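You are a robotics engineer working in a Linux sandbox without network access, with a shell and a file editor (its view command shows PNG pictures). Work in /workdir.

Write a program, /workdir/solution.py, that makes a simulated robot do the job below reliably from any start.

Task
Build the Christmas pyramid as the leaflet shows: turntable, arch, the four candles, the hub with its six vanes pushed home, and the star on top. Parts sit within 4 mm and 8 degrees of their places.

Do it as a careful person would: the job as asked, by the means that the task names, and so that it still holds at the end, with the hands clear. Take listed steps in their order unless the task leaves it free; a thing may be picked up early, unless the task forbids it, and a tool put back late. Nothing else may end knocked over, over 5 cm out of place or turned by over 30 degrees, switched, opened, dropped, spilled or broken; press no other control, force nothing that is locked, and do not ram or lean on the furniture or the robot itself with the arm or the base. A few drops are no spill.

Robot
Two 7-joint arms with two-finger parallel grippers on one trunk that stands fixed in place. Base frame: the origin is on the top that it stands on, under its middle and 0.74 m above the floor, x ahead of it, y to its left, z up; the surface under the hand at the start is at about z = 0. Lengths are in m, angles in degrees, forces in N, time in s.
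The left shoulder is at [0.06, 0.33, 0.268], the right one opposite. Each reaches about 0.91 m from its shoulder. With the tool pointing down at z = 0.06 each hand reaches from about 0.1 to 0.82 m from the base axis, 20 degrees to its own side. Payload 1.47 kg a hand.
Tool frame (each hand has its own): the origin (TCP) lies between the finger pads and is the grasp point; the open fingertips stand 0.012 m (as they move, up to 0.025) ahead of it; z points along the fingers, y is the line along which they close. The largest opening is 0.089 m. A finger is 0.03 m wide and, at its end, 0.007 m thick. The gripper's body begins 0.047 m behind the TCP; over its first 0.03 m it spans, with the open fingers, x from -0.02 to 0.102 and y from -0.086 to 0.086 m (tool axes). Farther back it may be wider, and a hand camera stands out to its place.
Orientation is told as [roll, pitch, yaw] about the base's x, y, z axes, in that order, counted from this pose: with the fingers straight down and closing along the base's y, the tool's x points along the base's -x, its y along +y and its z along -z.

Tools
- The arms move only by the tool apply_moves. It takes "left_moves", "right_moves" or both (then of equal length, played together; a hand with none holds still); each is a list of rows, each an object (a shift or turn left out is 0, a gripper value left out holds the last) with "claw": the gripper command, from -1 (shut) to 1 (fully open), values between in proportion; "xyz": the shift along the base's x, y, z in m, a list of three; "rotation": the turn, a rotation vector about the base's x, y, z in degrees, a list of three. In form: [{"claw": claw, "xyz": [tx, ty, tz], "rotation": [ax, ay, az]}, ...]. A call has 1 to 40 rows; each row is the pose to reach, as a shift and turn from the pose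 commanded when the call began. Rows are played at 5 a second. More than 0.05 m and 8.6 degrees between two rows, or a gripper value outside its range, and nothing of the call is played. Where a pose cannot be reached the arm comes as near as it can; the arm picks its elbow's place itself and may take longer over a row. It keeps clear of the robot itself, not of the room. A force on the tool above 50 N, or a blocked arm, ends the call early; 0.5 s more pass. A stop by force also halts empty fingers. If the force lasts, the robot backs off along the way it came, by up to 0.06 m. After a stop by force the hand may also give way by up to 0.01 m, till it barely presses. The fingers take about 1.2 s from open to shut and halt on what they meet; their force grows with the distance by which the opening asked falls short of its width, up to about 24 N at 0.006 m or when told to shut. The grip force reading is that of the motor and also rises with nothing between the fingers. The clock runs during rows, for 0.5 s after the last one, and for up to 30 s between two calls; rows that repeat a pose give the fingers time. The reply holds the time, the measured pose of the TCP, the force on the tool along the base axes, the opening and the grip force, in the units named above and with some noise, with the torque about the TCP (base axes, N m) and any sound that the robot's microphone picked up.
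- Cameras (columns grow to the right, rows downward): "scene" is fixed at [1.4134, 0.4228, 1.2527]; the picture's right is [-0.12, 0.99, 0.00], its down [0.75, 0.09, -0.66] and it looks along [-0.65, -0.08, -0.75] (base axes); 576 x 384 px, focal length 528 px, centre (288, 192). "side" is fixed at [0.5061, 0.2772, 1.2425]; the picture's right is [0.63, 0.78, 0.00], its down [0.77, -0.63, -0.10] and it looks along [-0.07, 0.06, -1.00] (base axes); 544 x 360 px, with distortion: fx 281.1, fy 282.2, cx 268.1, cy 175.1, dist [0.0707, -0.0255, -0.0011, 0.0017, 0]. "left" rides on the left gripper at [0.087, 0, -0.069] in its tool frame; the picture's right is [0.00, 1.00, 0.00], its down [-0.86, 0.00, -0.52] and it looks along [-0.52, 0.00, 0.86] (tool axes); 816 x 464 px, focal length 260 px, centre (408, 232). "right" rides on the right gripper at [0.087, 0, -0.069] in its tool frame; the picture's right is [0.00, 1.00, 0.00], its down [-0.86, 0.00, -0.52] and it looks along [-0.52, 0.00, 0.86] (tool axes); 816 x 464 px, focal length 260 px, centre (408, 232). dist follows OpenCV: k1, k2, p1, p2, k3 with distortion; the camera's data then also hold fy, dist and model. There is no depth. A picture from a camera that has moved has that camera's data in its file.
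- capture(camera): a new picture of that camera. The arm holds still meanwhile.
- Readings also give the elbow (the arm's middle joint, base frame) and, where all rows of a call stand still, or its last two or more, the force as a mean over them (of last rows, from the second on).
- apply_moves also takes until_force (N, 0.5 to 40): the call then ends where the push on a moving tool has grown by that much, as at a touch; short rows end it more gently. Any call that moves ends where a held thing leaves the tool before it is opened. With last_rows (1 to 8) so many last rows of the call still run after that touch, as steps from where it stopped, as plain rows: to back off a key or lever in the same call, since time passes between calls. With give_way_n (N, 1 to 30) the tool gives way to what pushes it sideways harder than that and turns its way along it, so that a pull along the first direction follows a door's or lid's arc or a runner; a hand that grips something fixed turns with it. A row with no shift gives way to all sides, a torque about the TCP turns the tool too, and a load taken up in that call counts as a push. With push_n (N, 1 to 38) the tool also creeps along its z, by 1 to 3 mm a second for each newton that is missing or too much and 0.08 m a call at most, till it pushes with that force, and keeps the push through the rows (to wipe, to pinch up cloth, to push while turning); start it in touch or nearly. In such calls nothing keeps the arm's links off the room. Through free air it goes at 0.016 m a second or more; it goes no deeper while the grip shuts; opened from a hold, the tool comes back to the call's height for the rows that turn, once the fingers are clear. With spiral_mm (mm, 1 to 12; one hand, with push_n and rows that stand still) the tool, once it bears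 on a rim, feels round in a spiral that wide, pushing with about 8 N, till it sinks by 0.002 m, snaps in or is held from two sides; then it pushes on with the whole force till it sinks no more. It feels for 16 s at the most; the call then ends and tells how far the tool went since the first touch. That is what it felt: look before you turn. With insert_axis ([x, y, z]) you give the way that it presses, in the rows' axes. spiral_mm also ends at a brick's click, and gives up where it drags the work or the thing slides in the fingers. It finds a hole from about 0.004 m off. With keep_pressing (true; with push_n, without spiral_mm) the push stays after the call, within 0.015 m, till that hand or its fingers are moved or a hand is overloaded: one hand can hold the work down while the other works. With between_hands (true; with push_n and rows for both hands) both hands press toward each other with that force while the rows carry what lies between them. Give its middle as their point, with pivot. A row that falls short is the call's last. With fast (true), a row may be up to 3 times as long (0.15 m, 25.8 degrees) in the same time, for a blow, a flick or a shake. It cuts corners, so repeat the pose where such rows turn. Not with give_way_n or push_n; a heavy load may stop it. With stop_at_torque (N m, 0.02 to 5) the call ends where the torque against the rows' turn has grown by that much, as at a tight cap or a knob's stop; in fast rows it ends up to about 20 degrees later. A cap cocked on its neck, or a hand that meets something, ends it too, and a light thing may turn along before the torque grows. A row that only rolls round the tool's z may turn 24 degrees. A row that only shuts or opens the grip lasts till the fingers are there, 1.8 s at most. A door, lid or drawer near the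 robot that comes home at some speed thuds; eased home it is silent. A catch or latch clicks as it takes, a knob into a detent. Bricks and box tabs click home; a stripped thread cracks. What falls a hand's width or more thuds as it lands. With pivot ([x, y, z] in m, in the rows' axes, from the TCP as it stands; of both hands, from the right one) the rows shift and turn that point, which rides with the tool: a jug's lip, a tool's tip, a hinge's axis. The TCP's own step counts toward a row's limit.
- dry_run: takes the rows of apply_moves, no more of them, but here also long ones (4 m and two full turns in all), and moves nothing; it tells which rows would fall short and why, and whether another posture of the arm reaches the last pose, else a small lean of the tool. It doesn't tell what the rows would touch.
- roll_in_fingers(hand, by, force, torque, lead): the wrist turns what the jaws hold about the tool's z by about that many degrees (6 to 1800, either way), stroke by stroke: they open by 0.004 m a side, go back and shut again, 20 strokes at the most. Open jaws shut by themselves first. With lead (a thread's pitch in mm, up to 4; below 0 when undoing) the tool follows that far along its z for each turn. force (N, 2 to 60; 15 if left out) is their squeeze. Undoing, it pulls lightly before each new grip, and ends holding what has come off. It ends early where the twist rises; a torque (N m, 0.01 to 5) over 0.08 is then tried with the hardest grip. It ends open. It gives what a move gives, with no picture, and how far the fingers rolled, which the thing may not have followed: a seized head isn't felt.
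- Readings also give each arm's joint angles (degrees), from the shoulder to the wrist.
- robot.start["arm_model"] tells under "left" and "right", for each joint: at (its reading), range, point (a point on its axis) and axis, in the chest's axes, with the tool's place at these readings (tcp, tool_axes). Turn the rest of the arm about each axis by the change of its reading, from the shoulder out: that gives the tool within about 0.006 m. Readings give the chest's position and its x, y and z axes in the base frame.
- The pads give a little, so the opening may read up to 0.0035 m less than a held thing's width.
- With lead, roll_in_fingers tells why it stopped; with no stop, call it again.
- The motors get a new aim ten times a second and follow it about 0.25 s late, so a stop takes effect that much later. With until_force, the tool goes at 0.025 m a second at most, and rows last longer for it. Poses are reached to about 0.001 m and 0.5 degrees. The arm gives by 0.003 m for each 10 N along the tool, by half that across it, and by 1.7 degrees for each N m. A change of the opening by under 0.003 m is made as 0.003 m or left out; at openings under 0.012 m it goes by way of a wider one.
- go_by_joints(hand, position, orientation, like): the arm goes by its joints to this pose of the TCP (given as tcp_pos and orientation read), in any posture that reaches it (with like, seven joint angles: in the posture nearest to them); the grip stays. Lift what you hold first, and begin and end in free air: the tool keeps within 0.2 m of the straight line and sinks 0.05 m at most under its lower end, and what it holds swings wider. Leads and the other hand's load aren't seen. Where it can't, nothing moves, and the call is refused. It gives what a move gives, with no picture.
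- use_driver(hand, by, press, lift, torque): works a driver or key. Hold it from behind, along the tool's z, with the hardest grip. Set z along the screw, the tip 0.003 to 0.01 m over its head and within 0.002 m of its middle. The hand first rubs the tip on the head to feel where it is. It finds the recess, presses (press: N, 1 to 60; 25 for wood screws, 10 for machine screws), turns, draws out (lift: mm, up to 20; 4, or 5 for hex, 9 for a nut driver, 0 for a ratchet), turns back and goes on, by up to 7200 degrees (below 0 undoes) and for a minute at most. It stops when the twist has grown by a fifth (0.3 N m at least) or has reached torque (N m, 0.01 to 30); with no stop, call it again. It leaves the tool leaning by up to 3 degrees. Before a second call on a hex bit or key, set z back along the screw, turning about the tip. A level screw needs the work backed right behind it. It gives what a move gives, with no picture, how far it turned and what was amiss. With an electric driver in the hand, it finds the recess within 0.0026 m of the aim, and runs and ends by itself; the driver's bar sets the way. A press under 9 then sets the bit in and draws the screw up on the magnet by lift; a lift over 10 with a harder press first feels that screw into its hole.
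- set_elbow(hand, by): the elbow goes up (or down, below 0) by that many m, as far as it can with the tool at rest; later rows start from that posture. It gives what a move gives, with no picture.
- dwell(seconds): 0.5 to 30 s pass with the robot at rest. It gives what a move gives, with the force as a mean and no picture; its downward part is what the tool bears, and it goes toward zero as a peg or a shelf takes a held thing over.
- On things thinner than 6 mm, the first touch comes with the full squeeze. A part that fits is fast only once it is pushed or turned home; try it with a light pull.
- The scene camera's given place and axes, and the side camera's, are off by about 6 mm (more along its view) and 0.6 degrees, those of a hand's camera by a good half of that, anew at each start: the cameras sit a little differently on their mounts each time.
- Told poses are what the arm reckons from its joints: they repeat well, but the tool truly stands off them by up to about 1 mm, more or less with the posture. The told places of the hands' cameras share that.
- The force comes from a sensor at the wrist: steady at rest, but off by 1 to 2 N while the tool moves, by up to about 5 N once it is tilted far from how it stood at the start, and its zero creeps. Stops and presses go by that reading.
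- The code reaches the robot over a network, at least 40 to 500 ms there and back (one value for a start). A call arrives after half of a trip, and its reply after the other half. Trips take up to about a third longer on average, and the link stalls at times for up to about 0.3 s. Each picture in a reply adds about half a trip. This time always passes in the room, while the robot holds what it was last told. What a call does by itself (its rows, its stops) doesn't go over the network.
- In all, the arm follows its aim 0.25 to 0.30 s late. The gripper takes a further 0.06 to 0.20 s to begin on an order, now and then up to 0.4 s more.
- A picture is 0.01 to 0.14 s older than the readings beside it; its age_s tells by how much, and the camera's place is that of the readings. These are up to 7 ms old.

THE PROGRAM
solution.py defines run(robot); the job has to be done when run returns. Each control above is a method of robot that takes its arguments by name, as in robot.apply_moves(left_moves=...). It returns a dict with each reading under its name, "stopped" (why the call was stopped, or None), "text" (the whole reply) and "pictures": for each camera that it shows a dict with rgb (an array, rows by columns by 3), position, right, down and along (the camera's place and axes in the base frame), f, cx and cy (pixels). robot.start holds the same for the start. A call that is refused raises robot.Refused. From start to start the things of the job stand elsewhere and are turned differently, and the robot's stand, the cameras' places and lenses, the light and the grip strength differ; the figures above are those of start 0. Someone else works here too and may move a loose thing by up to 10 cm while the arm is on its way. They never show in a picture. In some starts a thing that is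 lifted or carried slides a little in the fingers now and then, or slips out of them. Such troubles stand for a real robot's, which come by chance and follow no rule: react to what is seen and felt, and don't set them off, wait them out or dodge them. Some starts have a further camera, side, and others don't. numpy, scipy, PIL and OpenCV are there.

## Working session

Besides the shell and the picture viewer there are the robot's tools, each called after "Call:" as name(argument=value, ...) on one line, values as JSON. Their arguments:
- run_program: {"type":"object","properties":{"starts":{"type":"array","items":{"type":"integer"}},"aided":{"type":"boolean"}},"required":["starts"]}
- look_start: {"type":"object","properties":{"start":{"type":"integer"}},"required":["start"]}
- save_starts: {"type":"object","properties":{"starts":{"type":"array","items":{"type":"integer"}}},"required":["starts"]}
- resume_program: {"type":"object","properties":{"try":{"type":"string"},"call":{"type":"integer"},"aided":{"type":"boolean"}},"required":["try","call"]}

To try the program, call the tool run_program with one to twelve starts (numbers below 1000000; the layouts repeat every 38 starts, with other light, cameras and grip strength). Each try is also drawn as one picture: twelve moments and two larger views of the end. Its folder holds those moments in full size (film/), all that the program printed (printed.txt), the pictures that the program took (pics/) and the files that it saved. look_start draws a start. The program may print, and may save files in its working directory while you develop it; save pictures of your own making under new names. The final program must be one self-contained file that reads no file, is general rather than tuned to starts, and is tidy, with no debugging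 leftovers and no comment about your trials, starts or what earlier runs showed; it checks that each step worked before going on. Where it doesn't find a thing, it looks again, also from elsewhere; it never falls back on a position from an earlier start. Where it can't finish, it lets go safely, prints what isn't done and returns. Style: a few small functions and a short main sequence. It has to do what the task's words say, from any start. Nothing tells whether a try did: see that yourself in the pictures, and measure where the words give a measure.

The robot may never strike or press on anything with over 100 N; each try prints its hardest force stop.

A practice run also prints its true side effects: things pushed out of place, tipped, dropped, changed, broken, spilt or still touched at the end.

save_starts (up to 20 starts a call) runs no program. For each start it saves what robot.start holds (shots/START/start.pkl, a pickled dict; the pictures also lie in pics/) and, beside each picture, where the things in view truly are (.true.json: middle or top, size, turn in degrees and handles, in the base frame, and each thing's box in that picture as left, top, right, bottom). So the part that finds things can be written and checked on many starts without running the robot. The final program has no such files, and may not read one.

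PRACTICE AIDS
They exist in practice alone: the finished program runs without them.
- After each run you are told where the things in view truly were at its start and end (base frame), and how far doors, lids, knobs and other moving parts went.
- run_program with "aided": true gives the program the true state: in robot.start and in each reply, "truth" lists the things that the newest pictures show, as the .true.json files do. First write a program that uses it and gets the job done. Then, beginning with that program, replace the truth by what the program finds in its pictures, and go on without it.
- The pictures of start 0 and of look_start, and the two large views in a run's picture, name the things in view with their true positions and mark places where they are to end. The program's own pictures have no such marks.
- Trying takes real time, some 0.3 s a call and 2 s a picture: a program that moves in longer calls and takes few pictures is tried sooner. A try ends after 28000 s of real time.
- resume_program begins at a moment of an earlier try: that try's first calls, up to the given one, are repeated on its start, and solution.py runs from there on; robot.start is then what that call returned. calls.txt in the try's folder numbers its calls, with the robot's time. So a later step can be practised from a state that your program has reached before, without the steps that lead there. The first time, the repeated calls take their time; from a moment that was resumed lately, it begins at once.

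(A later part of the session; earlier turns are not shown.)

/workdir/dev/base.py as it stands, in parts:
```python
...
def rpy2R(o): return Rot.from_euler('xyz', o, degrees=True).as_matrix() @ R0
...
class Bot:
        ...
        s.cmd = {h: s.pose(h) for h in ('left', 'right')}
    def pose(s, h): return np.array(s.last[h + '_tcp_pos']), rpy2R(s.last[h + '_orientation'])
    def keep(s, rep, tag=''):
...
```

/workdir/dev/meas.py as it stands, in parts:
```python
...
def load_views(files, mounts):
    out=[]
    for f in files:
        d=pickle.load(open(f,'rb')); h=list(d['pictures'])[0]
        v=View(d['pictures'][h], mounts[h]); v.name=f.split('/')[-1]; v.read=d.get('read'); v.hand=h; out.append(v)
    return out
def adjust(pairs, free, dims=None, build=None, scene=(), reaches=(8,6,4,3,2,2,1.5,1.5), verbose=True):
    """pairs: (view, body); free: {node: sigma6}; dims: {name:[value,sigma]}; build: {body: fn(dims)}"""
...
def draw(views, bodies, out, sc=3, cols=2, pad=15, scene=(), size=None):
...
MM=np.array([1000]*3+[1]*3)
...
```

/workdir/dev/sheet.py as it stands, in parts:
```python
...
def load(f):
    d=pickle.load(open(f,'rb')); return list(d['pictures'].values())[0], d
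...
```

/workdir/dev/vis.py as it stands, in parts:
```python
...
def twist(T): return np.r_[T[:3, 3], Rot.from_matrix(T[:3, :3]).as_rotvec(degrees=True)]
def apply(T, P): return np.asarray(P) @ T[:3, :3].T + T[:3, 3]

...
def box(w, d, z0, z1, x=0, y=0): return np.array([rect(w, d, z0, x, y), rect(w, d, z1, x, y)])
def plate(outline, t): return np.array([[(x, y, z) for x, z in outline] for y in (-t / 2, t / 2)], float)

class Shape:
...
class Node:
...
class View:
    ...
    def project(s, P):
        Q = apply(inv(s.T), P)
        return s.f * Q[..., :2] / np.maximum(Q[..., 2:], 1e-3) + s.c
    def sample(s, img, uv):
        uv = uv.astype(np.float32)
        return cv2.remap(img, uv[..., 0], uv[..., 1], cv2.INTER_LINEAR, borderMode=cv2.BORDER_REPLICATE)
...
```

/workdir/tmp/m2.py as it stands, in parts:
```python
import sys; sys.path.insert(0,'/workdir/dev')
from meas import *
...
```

View /workdir/tmp/a.png

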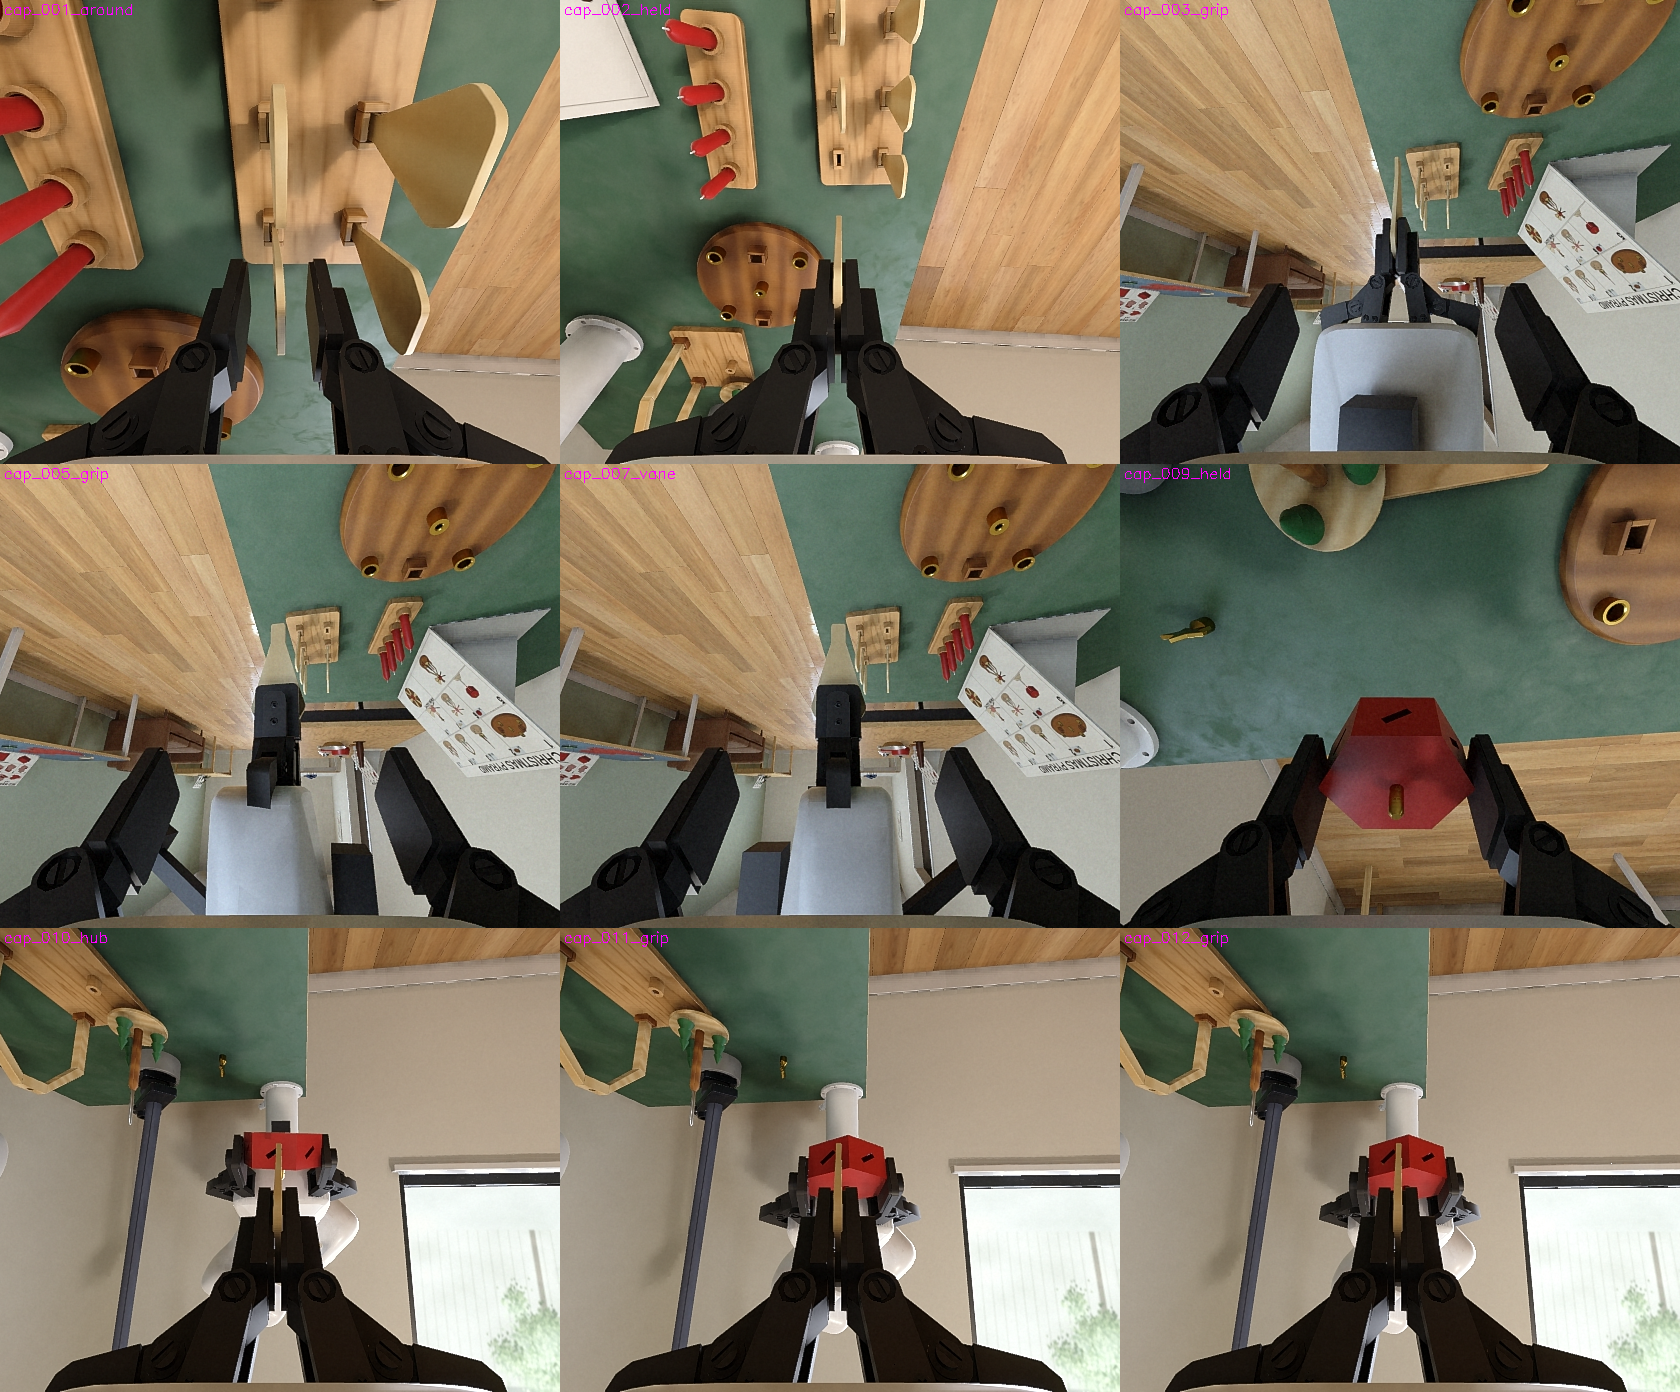

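```bash
cd /workdir; cat > tmp/m6.py <<'E'
import sys; sys.path.insert(0,'/workdir/dev'); sys.path.insert(0,'/workdir/tmp')
from m2 import *
import base as B
r='runs/009_start0/'
def toolT(rd,h):
    T=np.eye(4); T[:3,:3]=B.rpy2R(rd[h+'_orientation']); T[:3,3]=rd[h+'_tcp_pos']; return T
# orthophoto of the left gripper in its own x-z plane and y-z plane
ims=[]
for f,plane,off in (('cap_005_grip.pkl','x',0),('cap_006_grip.pkl','x',0),('cap_003_grip.pkl','y',0)):
    v=load_views([r+f],m0)[0]; T=toolT(v.read,'left')
    a,b=np.meshgrid(np.arange(-70,70,.25),np.arange(95,-110,-.25))
    P=np.stack([a,a*0+off,b] if plane=='x' else [a*0+off,a,b],-1)/1000
    im=v.sample(v.rgb,v.project(apply(T,P))); im=(255*(im/255.)**.6).astype(np.uint8)
    for z in range(-110,95,10): cv2.line(im,(0,(95-z)*4),(12 if z%50 else 560,(95-z)*4),(255,255,0),1); cv2.putText(im,str(z),(14,(95-z)*4+4),0,.4,(255,255,0))
    for x in range(-70,70,10): cv2.line(im,((x+70)*4,0),((x+70)*4,12 if x else 820),(255,255,0),1)
    ims.append(im)
Image.fromarray(np.hstack(ims)).save('tmp/a.png')
E
python3 tmp/m6.py
```

```text
(no output)
```

View /workdir/tmp/a.png

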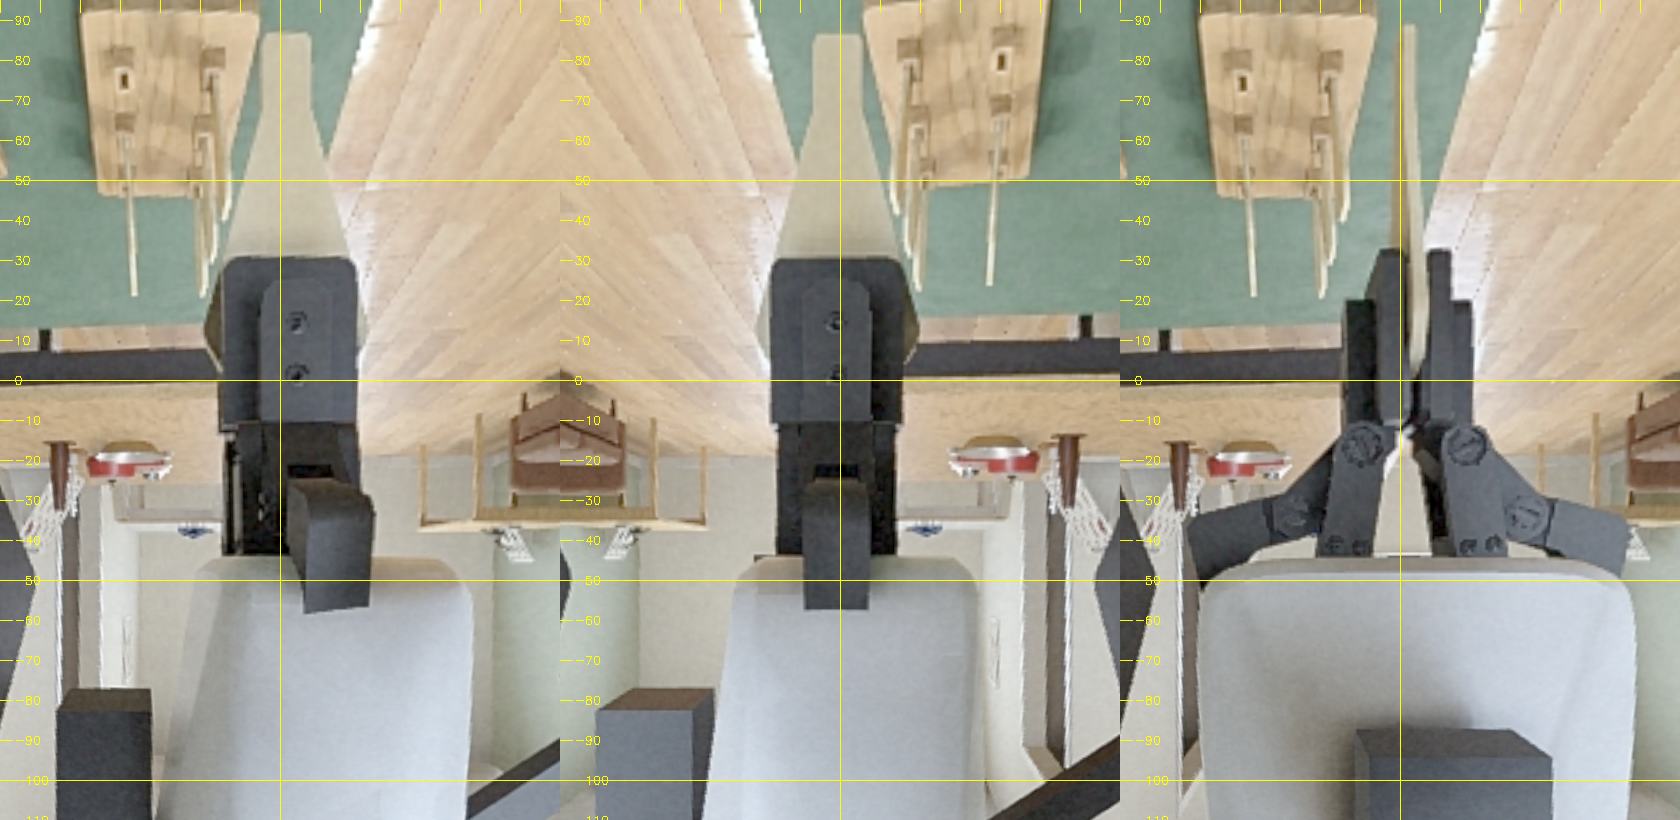

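```bash
cd /workdir; cat > tmp/m7.py <<'E'
import sys; sys.path.insert(0,'/workdir/dev'); sys.path.insert(0,'/workdir/tmp')
from m2 import *
import vis
vis.FINGERS=np.array([[0,464],[0,395],[816,395],[816,464]])
a=np.arcsin(.517)
CAM=np.eye(4); CAM[:3,:3]=np.c_[[0,1,0],[-np.cos(a),0,-np.sin(a)],[-np.sin(a),0,np.cos(a)]]; CAM[:3,3]=[.0868,0,-.0698]
def fing(d):
    so=[]
    for i in(-1,1):
        o=[(-d['hw'],d['z0']),(d['hw'],d['z0']),(d['hw'],d['tip']-d['c']),(d['hw']-d['c'],d['tip']),(d['c']-d['hw'],d['tip']),(-d['hw'],d['tip']-d['c'])]
        so.append(plate(o,d['t'])+[0,i*(d['y']+d['t']/2),0])
        so.append(box(2*d['bw'],d['bt'],d['z0'],d['bz'],0,i*(d['y']+d['t']+d['bt']/2)))
    s=Shape(so); s.sharp[:]=False
    return s
V=[]
for s,m in((0,m0),(2,m2)):
    d=pickle.load(open(f'shots/{s}/start.pkl','rb'))
    for h in('left','right'):
        v=View(d['pictures'][h],m[h]); v.told=CAM.copy(); V.append(v)
D=dict(hw=[15,.3],z0=[-25,0],tip=[12,1],c=[2.5,1],t=[6.5,1],y=[44.35,.5],bw=[9,1],bt=[6,1],bz=[3,3])
b=Node(np.eye(4)); b.shape=fing({k:v[0] for k,v in D.items()})
free={b:[0]*6}; free.update({v.slack:[.0005]*3+[.05]*3 for v in V})
adjust([(v,b) for v in V],free,D,{b:fing},reaches=(6,4,3,2,2,1.5,1.5))
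for v in V: print(twist(v.slack.T)*MM)
for v in V: v.rgb=(255*(v.rgb/255.)**.55).astype(np.uint8)
draw(V[1:3],[b],'tmp/a.png',sc=4,cols=1,pad=12)
E
python3 tmp/m7.py
```

```text
points 1039 median |r| 0.187
hw=15.34(0.18) tip=11.94(0.28) c=1.37(0.35) t=6.79(0.22) y=44.87(0.14) bw=9.07(0.36) bt=5.58(0.29) bz=2.86(0.35)
[ 0.075  0.223 -0.331  0.002  0.006  0.002]
[ 0.212  1.448  0.497 -0.012  0.007  0.011]
[ 0.006 -0.145  0.07   0.01  -0.004 -0.011]
[-0.791 -0.51  -0.405  0.009 -0.019  0.001]
```

View /workdir/tmp/a.png

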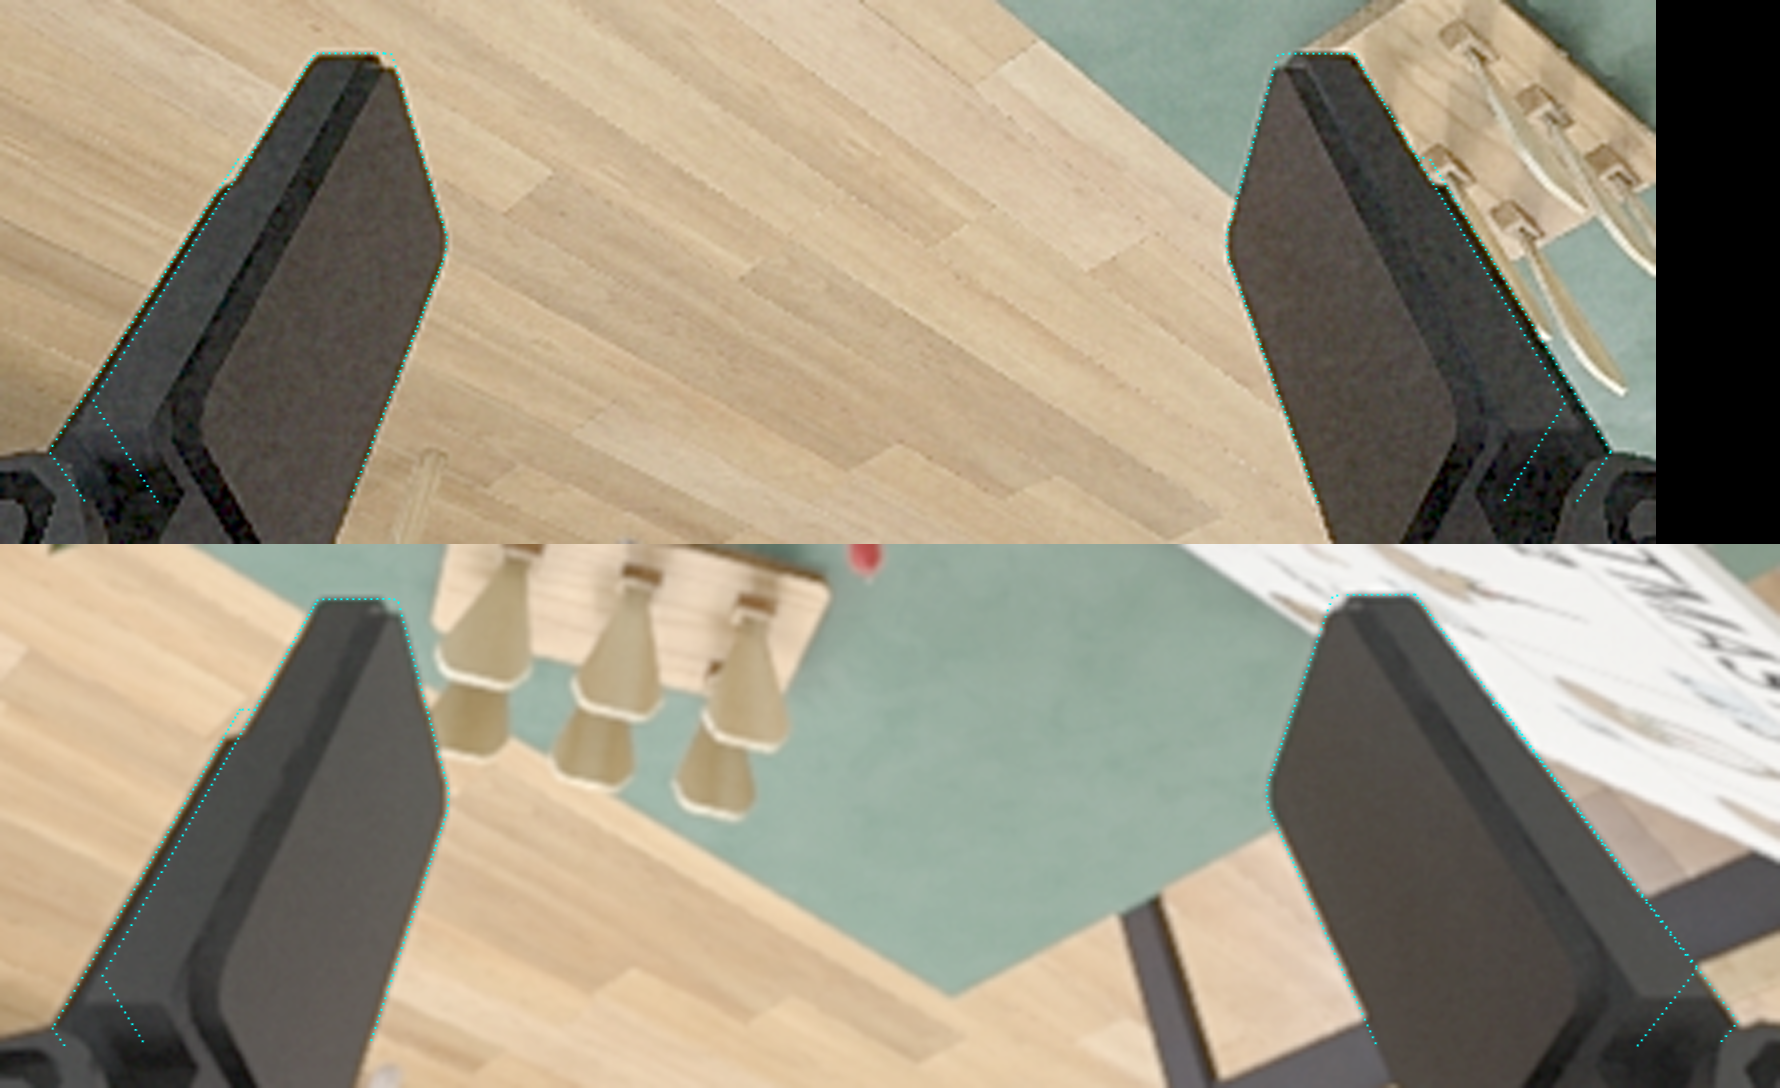

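```bash
cd /workdir; ls; ls dev tmp runs; wc -l dev/*.py; cat dev/base.py dev/kin.py
```

```text
dev
pics
runs
shots
solution.py
start0
tmp
dev:
base.py
ex1.py
ex2.py
ex3.py
ex4.py
kin.py
meas.py
sheet.py
vis.py

runs:
003_start2
004_start0
005_start0
006_start2
007_start0
008_start0
009_start0

tmp:
a.png
b.png
c.png
d.png
leaf0.png
leaf1.png
leaf2.png
m1.py
m2.py
m3.py
m4.py
m5.py
m6.py
m7.py
m_scene_0.png
m_scene_18.png
m_scene_27.png
m_scene_36.png
m_scene_9.png
mont.py
mounts.pkl
vs.py
   50 dev/base.py
   17 dev/ex1.py
   44 dev/ex2.py
   46 dev/ex3.py
   41 dev/ex4.py
   30 dev/kin.py
   78 dev/meas.py
   16 dev/sheet.py
   94 dev/vis.py
  416 total
import numpy as np, cv2, pickle, time
from scipy.spatial.transform import Rotation as Rot
R0 = np.diag([-1.0, 1.0, -1.0])
def rpy2R(o): return Rot.from_euler('xyz', o, degrees=True).as_matrix() @ R0
def R2rpy(R): return Rot.from_matrix(R @ R0).as_euler('xyz', degrees=True)
def rotv(v): return Rot.from_rotvec(np.radians(v)).as_matrix()
def Rz(a): return rotv([0,0,a])
def Ry(a): return rotv([0,a,0])
def Rx(a): return rotv([a,0,0])
def tool(yaw, pitch=0, roll=0): return Rz(yaw) @ Ry(pitch) @ Rx(roll) @ R0
class Bot:
    def __init__(s, robot):
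        s.r = robot; s.last = robot.start; s.n = 0; s.log = []
        s.cmd = {h: s.pose(h) for h in ('left', 'right')}
    def pose(s, h): return np.array(s.last[h + '_tcp_pos']), rpy2R(s.last[h + '_orientation'])
    def keep(s, rep, tag=''):
        s.last = rep
        print('--', tag, 't', rep['time_s'], 'stopped', rep['stopped'], 'pics', list(rep.get('pictures') or {}))
        return rep
    def move(s, h, p=None, R=None, claw=None, step=0.04, dang=8.0, hold=0, **kw):
        p0, Q0 = s.cmd[h]
        p = p0 if p is None else np.array(p, float); R = Q0 if R is None else R
        rv = Rot.from_matrix(R @ Q0.T).as_rotvec(degrees=True)
        n = int(max(1, np.ceil(np.linalg.norm(p - p0) / step), np.ceil(np.linalg.norm(rv) / dang)))
        rows = []
        for i in list(range(1, n + 1)) + [n] * hold:
            row = {'xyz': ((p - p0) * i / n).tolist(), 'rotation': (rv * i / n).tolist()}
            if claw is not None: row['claw'] = claw
            rows.append(row)
        rep = s.keep(s.r.apply_moves(**{h + '_moves': rows}, **kw), 'move ' + h)
        s.cmd[h] = (p, R) if not rep['stopped'] else s.pose(h)
        print('   ', rep[h + '_tcp_pos'], rep[h + '_orientation'], 'F', rep[h + '_force'], 'w', rep[h + '_width'], 'q', rep[h + '_joint angles'])
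        return rep
    def joints(s, h, p, R, like=None):
        kw = {} if like is None else {'like': list(like)}
        rep = s.keep(s.r.go_by_joints(hand=h, position=list(map(float, p)), orientation=R2rpy(R).tolist(), **kw), 'joints ' + h)
        s.cmd[h] = s.pose(h)
        print('   ', rep[h + '_tcp_pos'], rep[h + '_orientation'], 'q', rep[h + '_joint angles'])
        return rep
    def snap(s, cam, tag=''):
        rep = s.r.capture(camera=cam); print('cap', s.n, cam, tag, list(rep))
        rep['read'] = {k: v for k, v in s.last.items() if k != 'pictures'}
        pickle.dump(rep, open(f'cap_{s.n:03d}_{tag}.pkl', 'wb')); s.n += 1
        return rep['pictures'][cam]
CAM_P = np.array([0.087, 0, -0.069])
def view(target, dist, yaw, elev):
    "tool pose whose camera looks at target from dist, heading yaw, elev degrees below level"
    R = tool(yaw, elev - 59)
    d = Rz(yaw) @ np.array([np.cos(np.radians(elev)), 0, -np.sin(np.radians(elev))])
    return np.array(target) - dist * d - R @ CAM_P, R
def frame(p=(0, 0, 0), R=np.eye(3)):
    T = np.eye(4); T[:3, :3] = R; T[:3, 3] = p
    return T
class Kin:
    def __init__(s, start, h):
        m = start['arm_model'][h]
        C = np.array(start['chest axes']).T; c = np.array(start['chest position'])
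        s.at = np.array(m['at']); s.lo, s.hi = np.array(m['range']).T
        s.point = np.array(m['point']) @ C.T + c
        s.axis = np.array(m['axis']) @ C.T; s.axis /= np.linalg.norm(s.axis, axis=1)[:, None]
        s.T0 = frame(C @ m['tcp'] + c, Rot.from_matrix(C @ np.array(m['tool_axes']).T).as_matrix())
    def fk(s, q):
        Rs = Rot.from_rotvec(s.axis * np.radians(np.array(q) - s.at)[:, None]).as_matrix()
        T = np.eye(4); P = []; A = []
        for R, p, a in zip(Rs, s.point, s.axis):
            P.append(T[:3, :3] @ p + T[:3, 3]); A.append(T[:3, :3] @ a)
            T = T @ frame(p - R @ p, R)
        return T @ s.T0, np.array(P), np.array(A)
    def ik(s, goal, q, pull=None):
        q = np.array(q, float)
        for i in range(80):
            T, P, A = s.fk(q)
            e = np.r_[goal[:3, 3] - T[:3, 3], 0.3 * Rot.from_matrix(goal[:3, :3] @ T[:3, :3].T).as_rotvec()]
            if np.linalg.norm(e) < 2e-4 and (pull is None or i > 15): return q
            J = np.vstack([np.cross(A, T[:3, 3] - P).T, 0.3 * A.T])
            Ji = J.T @ np.linalg.inv(J @ J.T + 1e-4 * np.eye(6))
            d = np.degrees(Ji @ e)
            if pull is not None and i < 15: d += 0.4 * (np.eye(7) - Ji @ J) @ (pull - q)
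            q = np.clip(q + d * min(1, 25 / np.abs(d).max()), s.lo + 4, s.hi - 4)
        return None
```

```bash
cd /workdir; cat dev/vis.py dev/meas.py; cat dev/ex4.py
```

```text
import numpy as np, cv2
from scipy.spatial.transform import Rotation as Rot
inv = np.linalg.inv
def unit(v): return v / np.maximum(np.linalg.norm(v, axis=-1, keepdims=True), 1e-12)
def pose(p=(0, 0, 0), turn=(0, 0, 0)):
    T = np.eye(4); T[:3, :3] = Rot.from_rotvec(turn, degrees=True).as_matrix(); T[:3, 3] = p
    return T
def twist(T): return np.r_[T[:3, 3], Rot.from_matrix(T[:3, :3]).as_rotvec(degrees=True)]
def apply(T, P): return np.asarray(P) @ T[:3, :3].T + T[:3, 3]

def ring(r, z, x=0, y=0, n=24):
    a = (np.arange(n) + 0.5) * 2 * np.pi / n
    return np.c_[x + r * np.cos(a), y + r * np.sin(a), np.full(n, z)]
def rect(w, d, z, x=0, y=0):
    return np.array([[x + i * w / 2, y + j * d / 2, z] for i, j in ((1, 1), (-1, 1), (-1, -1), (1, -1))])
def lathe(profile, x=0, y=0, n=24): return np.array([ring(r, z, x, y, n) for r, z in profile])
def box(w, d, z0, z1, x=0, y=0): return np.array([rect(w, d, z0, x, y), rect(w, d, z1, x, y)])
def plate(outline, t): return np.array([[(x, y, z) for x, z in outline] for y in (-t / 2, t / 2)], float)

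class Shape:
    def __init__(s, solids, marks=()):
        A, B, N1, N2, s.planes = [], [], [], [], []
        for V in solids:
            V = np.asarray(V) / 1000; W = np.roll(V, -1, 1); mid = V.mean((0, 1))
            side = unit(np.cross(W[:-1] - V[1:], W[1:] - V[:-1]))
            cap = unit(np.cross(V, W).sum(1))[[0, -1], None].repeat(V.shape[1], 1)
            N = np.concatenate([cap[:1], side, cap[1:]]); on = np.concatenate([V[:1], V])
            N *= np.sign(((on - mid) * N).sum(-1))[..., None]
            s.planes.append(np.unique(np.c_[N.reshape(-1, 3), (N * on).sum(-1).ravel()].round(7), axis=0))
            A += [V, V[:-1]]; B += [W, V[1:]]; N1 += [N[:-1], N[1:-1]]; N2 += [N[1:], np.roll(N[1:-1], 1, 1)]
        n_solid = sum(a.size // 3 for a in A)
        for V, n in marks:
            V = np.asarray(V) / 1000
            A.append(V); B.append(np.roll(V, -1, 0)); N1.append(V * 0 + n); N2.append(V * 0 + n)
        s.A, s.B, s.N1, s.N2 = (np.concatenate([x.reshape(-1, 3) for x in X]) for X in (A, B, N1, N2))
        s.sharp = ((s.N1 * s.N2).sum(1) < 0.6) | (np.arange(len(s.A)) >= n_solid)
    def hides(s, eye, P):
        hid = np.zeros(len(P), bool)
        for pl in s.planes:
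            gap = pl[:, 3] - 2e-4 - pl[:, :3] @ eye; rate = (P - eye) @ pl[:, :3].T
            t = gap / np.where(np.abs(rate) < 1e-12, 1e-12, rate)
            hid |= np.where(rate < 0, t, 0).max(1).clip(0) < np.where(rate >= 0, t, 1).min(1).clip(max=1)
        return hid

class Node:
    def __init__(s, T, shape=None, hand=None):
        s.T, s.shape, s.hand = T, shape, hand
    def world(s, view): return s.T if s.hand is None else view.tools[s.hand] @ s.T

class View:
    def __init__(s, pic, mount, tools=None):
        s.rgb = pic['rgb']; s.f = pic['f']; s.c = np.array([pic['cx'], pic['cy']]) - 0.5
        s.lab = cv2.cvtColor(s.rgb.astype(np.float32) / 255, cv2.COLOR_RGB2Lab)
        s.told = np.eye(4); s.told[:3, 3] = pic['position']
        s.told[:3, :3] = Rot.from_matrix(np.c_[pic['right'], pic['down'], pic['along']]).as_matrix()
        s.mount, s.tools, s.slack = mount, tools, Node(np.eye(4))
    @property
    def T(s): return s.told @ s.slack.T @ s.mount.T
    def project(s, P):
        Q = apply(inv(s.T), P)
        return s.f * Q[..., :2] / np.maximum(Q[..., 2:], 1e-3) + s.c
    def sample(s, img, uv):
        uv = uv.astype(np.float32)
        return cv2.remap(img, uv[..., 0], uv[..., 1], cv2.INTER_LINEAR, borderMode=cv2.BORDER_REPLICATE)
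    def on_plane(s, uv, z):
        d = np.c_[(np.atleast_2d(uv) - s.c) / s.f, np.ones(len(np.atleast_2d(uv)))] @ s.T[:3, :3].T
        return s.T[:3, 3] + d * ((z - s.T[2, 3]) / d[:, 2:])

FINGERS = np.array([[0, 464], [60, 464], [160, 360], [215, 340], [275, 265], [315, 265], [335, 325], [300, 405], [516, 405], [480, 325], [500, 265], [540, 265], [600, 340], [655, 360], [756, 464]])
def outline(view, body, scene, gap=3.0):
    sh, T = body.shape, body.world(view); eye = apply(inv(T), view.T[:3, 3])
    f1, f2 = (((eye - sh.A) * N).sum(1) > 0 for N in (sh.N1, sh.N2))
    e = np.flatnonzero((f1 != f2) | (f1 & sh.sharp))
    px = np.linalg.norm(view.project(apply(T, sh.A[e])) - view.project(apply(T, sh.B[e])), axis=1).clip(1e-6, 600)
    ends = np.cumsum(px); at = np.arange(gap / 2, ends[-1], gap); k = np.searchsorted(ends, at)
    e, t = e[k], 1 - (ends[k] - at) / px[k]
    P = sh.A[e] + t[:, None] * (sh.B[e] - sh.A[e]); W = apply(T, P); uv = view.project(W)
    ok = (uv > 4).all(1) & (uv < np.array(view.rgb.shape[1::-1]) - 5).all(1)
    ok &= np.array([cv2.pointPolygonTest(FINGERS, tuple(p), False) < 0 for p in uv])
    for other in {body, *scene}:
        back = inv(other.world(view))
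        ok[ok] = ~other.shape.hides(apply(back, view.T[:3, 3]), apply(back, W[ok]))
    d = unit(view.project(apply(T, P + 1e-3 * unit(sh.B[e] - sh.A[e]))) - uv)
    return e[ok], t[ok], P[ok], uv[ok], (d[:, ::-1] * [1, -1])[ok]

def nearest_edges(view, uv, n, reach):
    s = np.arange(-reach - 1.5, reach + 1.51, 0.5); along = n[:, ::-1] * [1, -1]
    prof = sum(view.sample(view.lab, uv[:, None] + s[:, None] * n[:, None] + k * along[:, None]) for k in (-1, 0, 1)) / 3
    g = np.linalg.norm(prof[:, 4:] + prof[:, 3:-1] - prof[:, 1:-3] - prof[:, :-4], axis=2) / 3
    s = s[2:-2]; a, b, c = g[:, :-2], g[:, 1:-1], g[:, 2:]
    merit = np.where((b >= a) & (b > c), np.sqrt(b) * np.exp(-(s[1:-1] / reach) ** 2), 0)
    k = merit.argmax(1); i = np.arange(len(k)); a, b, c = a[i, k], b[i, k], c[i, k]
    off = s[1:-1][k] + 0.25 * (a - c) / np.minimum(a - 2 * b + c, -1e-6)
    return off, np.where(merit[i, k] > 0, np.clip((b - 1.0) / 4, 0, 1), 0)
# development only: bundle adjustment that also frees the shapes' dimensions
import sys, glob, pickle
sys.path.insert(0,'/workdir/dev')
from vis import *
from PIL import Image
np.set_printoptions(precision=3,suppress=True,linewidth=170)
def load_views(files, mounts):
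    out=[]
    for f in files:
        d=pickle.load(open(f,'rb')); h=list(d['pictures'])[0]
        v=View(d['pictures'][h], mounts[h]); v.name=f.split('/')[-1]; v.read=d.get('read'); v.hand=h; out.append(v)
    return out
def adjust(pairs, free, dims=None, build=None, scene=(), reaches=(8,6,4,3,2,2,1.5,1.5), verbose=True):
    """pairs: (view, body); free: {node: sigma6}; dims: {name:[value,sigma]}; build: {body: fn(dims)}"""
    dims=dims or {}; build=build or {}
    T0={n:n.T.copy() for n in free}; d0={k:v[0] for k,v in dims.items()}
    names=[k for k in dims if dims[k][1]>0]
    sig=np.concatenate([np.array(s,float) for s in free.values()]+[[dims[k][1] for k in names]])
    val=lambda: {k:v[0] for k,v in dims.items()}
    def rebuild():
        for b,fn in build.items(): b.shape=fn(val())
    rebuild()
    for reach in reaches:
        M=[]
        for v,b in pairs:
            e,t,P,uv,n=outline(v,b,scene)
            if len(e)<3: continue
            off,w=nearest_edges(v,uv,n,reach)
            M.append((v,b,e,t,uv+off[:,None]*n,n,w))
        def res(): return np.concatenate([((v.project(apply(b.world(v),b.shape.A[e]+t[:,None]*(b.shape.B[e]-b.shape.A[e])))-g)*n).sum(1) for v,b,e,t,g,n,w in M])
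        w0=np.concatenate([m[-1] for m in M])
        r=res(); J=[]
        for nd in free:
            for i in range(6):
                if free[nd][i]==0: J.append(r*0); continue
                h=np.zeros(6); h[i]=1e-4 if i<3 else 0.02; T=nd.T; nd.T=T@pose(h[:3],h[3:]); J.append((res()-r)/h[i]); nd.T=T
        for k in names:
            dims[k][0]+=0.02; rebuild(); J.append((res()-r)/0.02); dims[k][0]-=0.02
        rebuild()
        J=np.array(J).T*sig
        x0=np.concatenate([twist(inv(T0[n])@n.T) for n in free]+[[dims[k][0]-d0[k] for k in names]])/np.where(sig>0,sig,1)
        dx=np.zeros(len(sig))
        for it in range(6):
            w=w0/(1+((r+J@dx)/(0.25*reach))**2)
            H=J.T@(J*w[:,None])+np.eye(len(sig)); dx=-np.linalg.solve(H,J.T@(w*r)+x0)
        dx*=sig
        for i,nd in enumerate(free): nd.T=nd.T@pose(dx[6*i:6*i+3],dx[6*i+3:6*i+6])
        for i,k in enumerate(names): dims[k][0]+=dx[6*len(free)+i]
        rebuild()
    sd=np.sqrt(np.diag(inv(H)))*sig; r=res()
    if verbose:
        print('points',len(r),'median |r|',np.median(np.abs(r[w0>0.5])).round(3))
        print(' '.join(f'{k}={dims[k][0]:.2f}({sd[6*len(free)+i]:.2f})' for i,k in enumerate(names)))
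    return sd
def draw(views, bodies, out, sc=3, cols=2, pad=15, scene=(), size=None):
    ims=[]
    for v in views:
        uv=np.vstack([outline(v,b,list(bodies)+list(scene),1.5)[3] for b in bodies])
        if len(uv)==0: continue
        x0,y0=np.maximum(uv.min(0)-pad,0).astype(int); x1,y1=(uv.max(0)+pad).astype(int)
        if size: x1=min(x1,x0+size[0]); y1=min(y1,y0+size[1])
        im=cv2.resize(v.rgb[y0:y1,x0:x1],None,fx=sc,fy=sc,interpolation=cv2.INTER_CUBIC).copy()
        for p in uv: cv2.circle(im,tuple(np.round(((p-[x0,y0]+0.5)*sc-0.5)*16).astype(int)),8,(0,255,255),-1,cv2.LINE_AA,4)
        ims.append(im)
    H=max(i.shape[0] for i in ims); W=max(i.shape[1] for i in ims)
    ims=[np.pad(i,((0,H-i.shape[0]),(0,W-i.shape[1]),(0,0))) for i in ims]
    while len(ims)%cols: ims.append(np.zeros_like(ims[0]))
    Image.fromarray(np.vstack([np.hstack(ims[i:i+cols]) for i in range(0,len(ims),cols)])).save(out)
MM=np.array([1000]*3+[1]*3)
UP=(0,0,1)
def base_shape(d):
    so=[lathe([(d['R'],0),(d['R'],d['H']-d['ch']),(d['R']-d['ch'],d['H'])],n=64),lathe([(d['br'],d['H']),(d['br'],d['bz'])])]
    mk=[(ring(d['bh'],d['bz']),UP)]
    for i in (-1,1):
        so.append(box(d['sw'],d['sw'],d['H'],d['sz'],i*d['sx'])); mk.append((rect(d['sh'],d['sh'],d['sz'],i*d['sx']),UP))
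        for j in (-1,1):
            so.append(lathe([(d['cr'],d['H']),(d['cr'],d['cz'])],i*d['cx'],j*d['cy'])); mk.append((ring(d['chh'],d['cz'],i*d['cx'],j*d['cy']),UP))
    return Shape(so,mk)
def run(robot):
    import io, contextlib
    with contextlib.redirect_stdout(open('log.txt','w')): run2(robot)
def run2(robot):
    np.set_printoptions(precision=4,suppress=True,linewidth=150)
    b = Bot(robot)
    K = {h: Kin(robot.start, h) for h in ('left', 'right')}
    def go(h, p, R, pull=None):
        q = K[h].ik(frame(p, R), b.last[h + '_joint angles'], pull)
        print('want', q)
        try: return b.joints(h, p, R, q)
        except robot.Refused as e: print('refused', e)
    go('right', [0.35, -0.1, 0.3], tool(0))
    # vane at 0.612, 0.309, leaning 3 degrees
    n = np.array([np.cos(np.radians(-40)), np.sin(np.radians(-40)), 0])
    v = np.array([0.612, 0.309, 0.1]) + 0.0015 * n
    go('left', [v[0], v[1], 0.2], tool(-130))
    b.move('left', v + [0, 0, 0.04], claw=-0.4, hold=5); b.snap('left', 'hover')
    b.move('left', v + [0, 0, -0.005], step=0.01, hold=1); b.snap('left', 'around')
    r = b.move('left', claw=-1, hold=3); print(r['text'])
    b.move('left', v + [0, 0, 0.15], step=0.02); b.snap('left', 'held')
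    P = np.array([0.5, 0.1, 0.25])
    p, R = view(P + [0, 0, -0.02], 0.2, 40, 20)
    go('right', p, R)
    for yaw in (-130, -170, -220, -50):
        go('left', P, tool(yaw)); b.snap('right', 'grip')
    go('left', P, tool(-50))
    p, R = view(P + [0, 0, -0.06], 0.15, 40, 20); go('right', p, R); b.snap('right', 'vane')
    go('right', [0.35, -0.1, 0.3], tool(0))
    # hub
    go('right', [0.272, 0.009, 0.12], tool(-50)); b.snap('right', 'hover')
    b.move('right', [0.272, 0.009, 0.03], step=0.02)
    r = b.move('right', claw=-1, hold=3); print(r['text'])
    b.move('right', [0.272, 0.009, 0.2], step=0.03); b.snap('right', 'held')
    P = np.array([0.45, 0.0, 0.3])
    go('right', P, tool(40, -70))
    p, R = view(P + [0.02, 0.02, 0], 0.2, -140, 10); go('left', p, R); b.snap('left', 'hub')
    go('right', P, tool(-50)); b.snap('left', 'grip')
    p, R = view(P + [0.0, 0.0, 0.1], 0.3, -140, 10); go('left', p, R); b.snap('left', 'grip')
    go('right', P, tool(-140)); b.snap('left', 'grip')
    b.snap('scene', 'scene')
```

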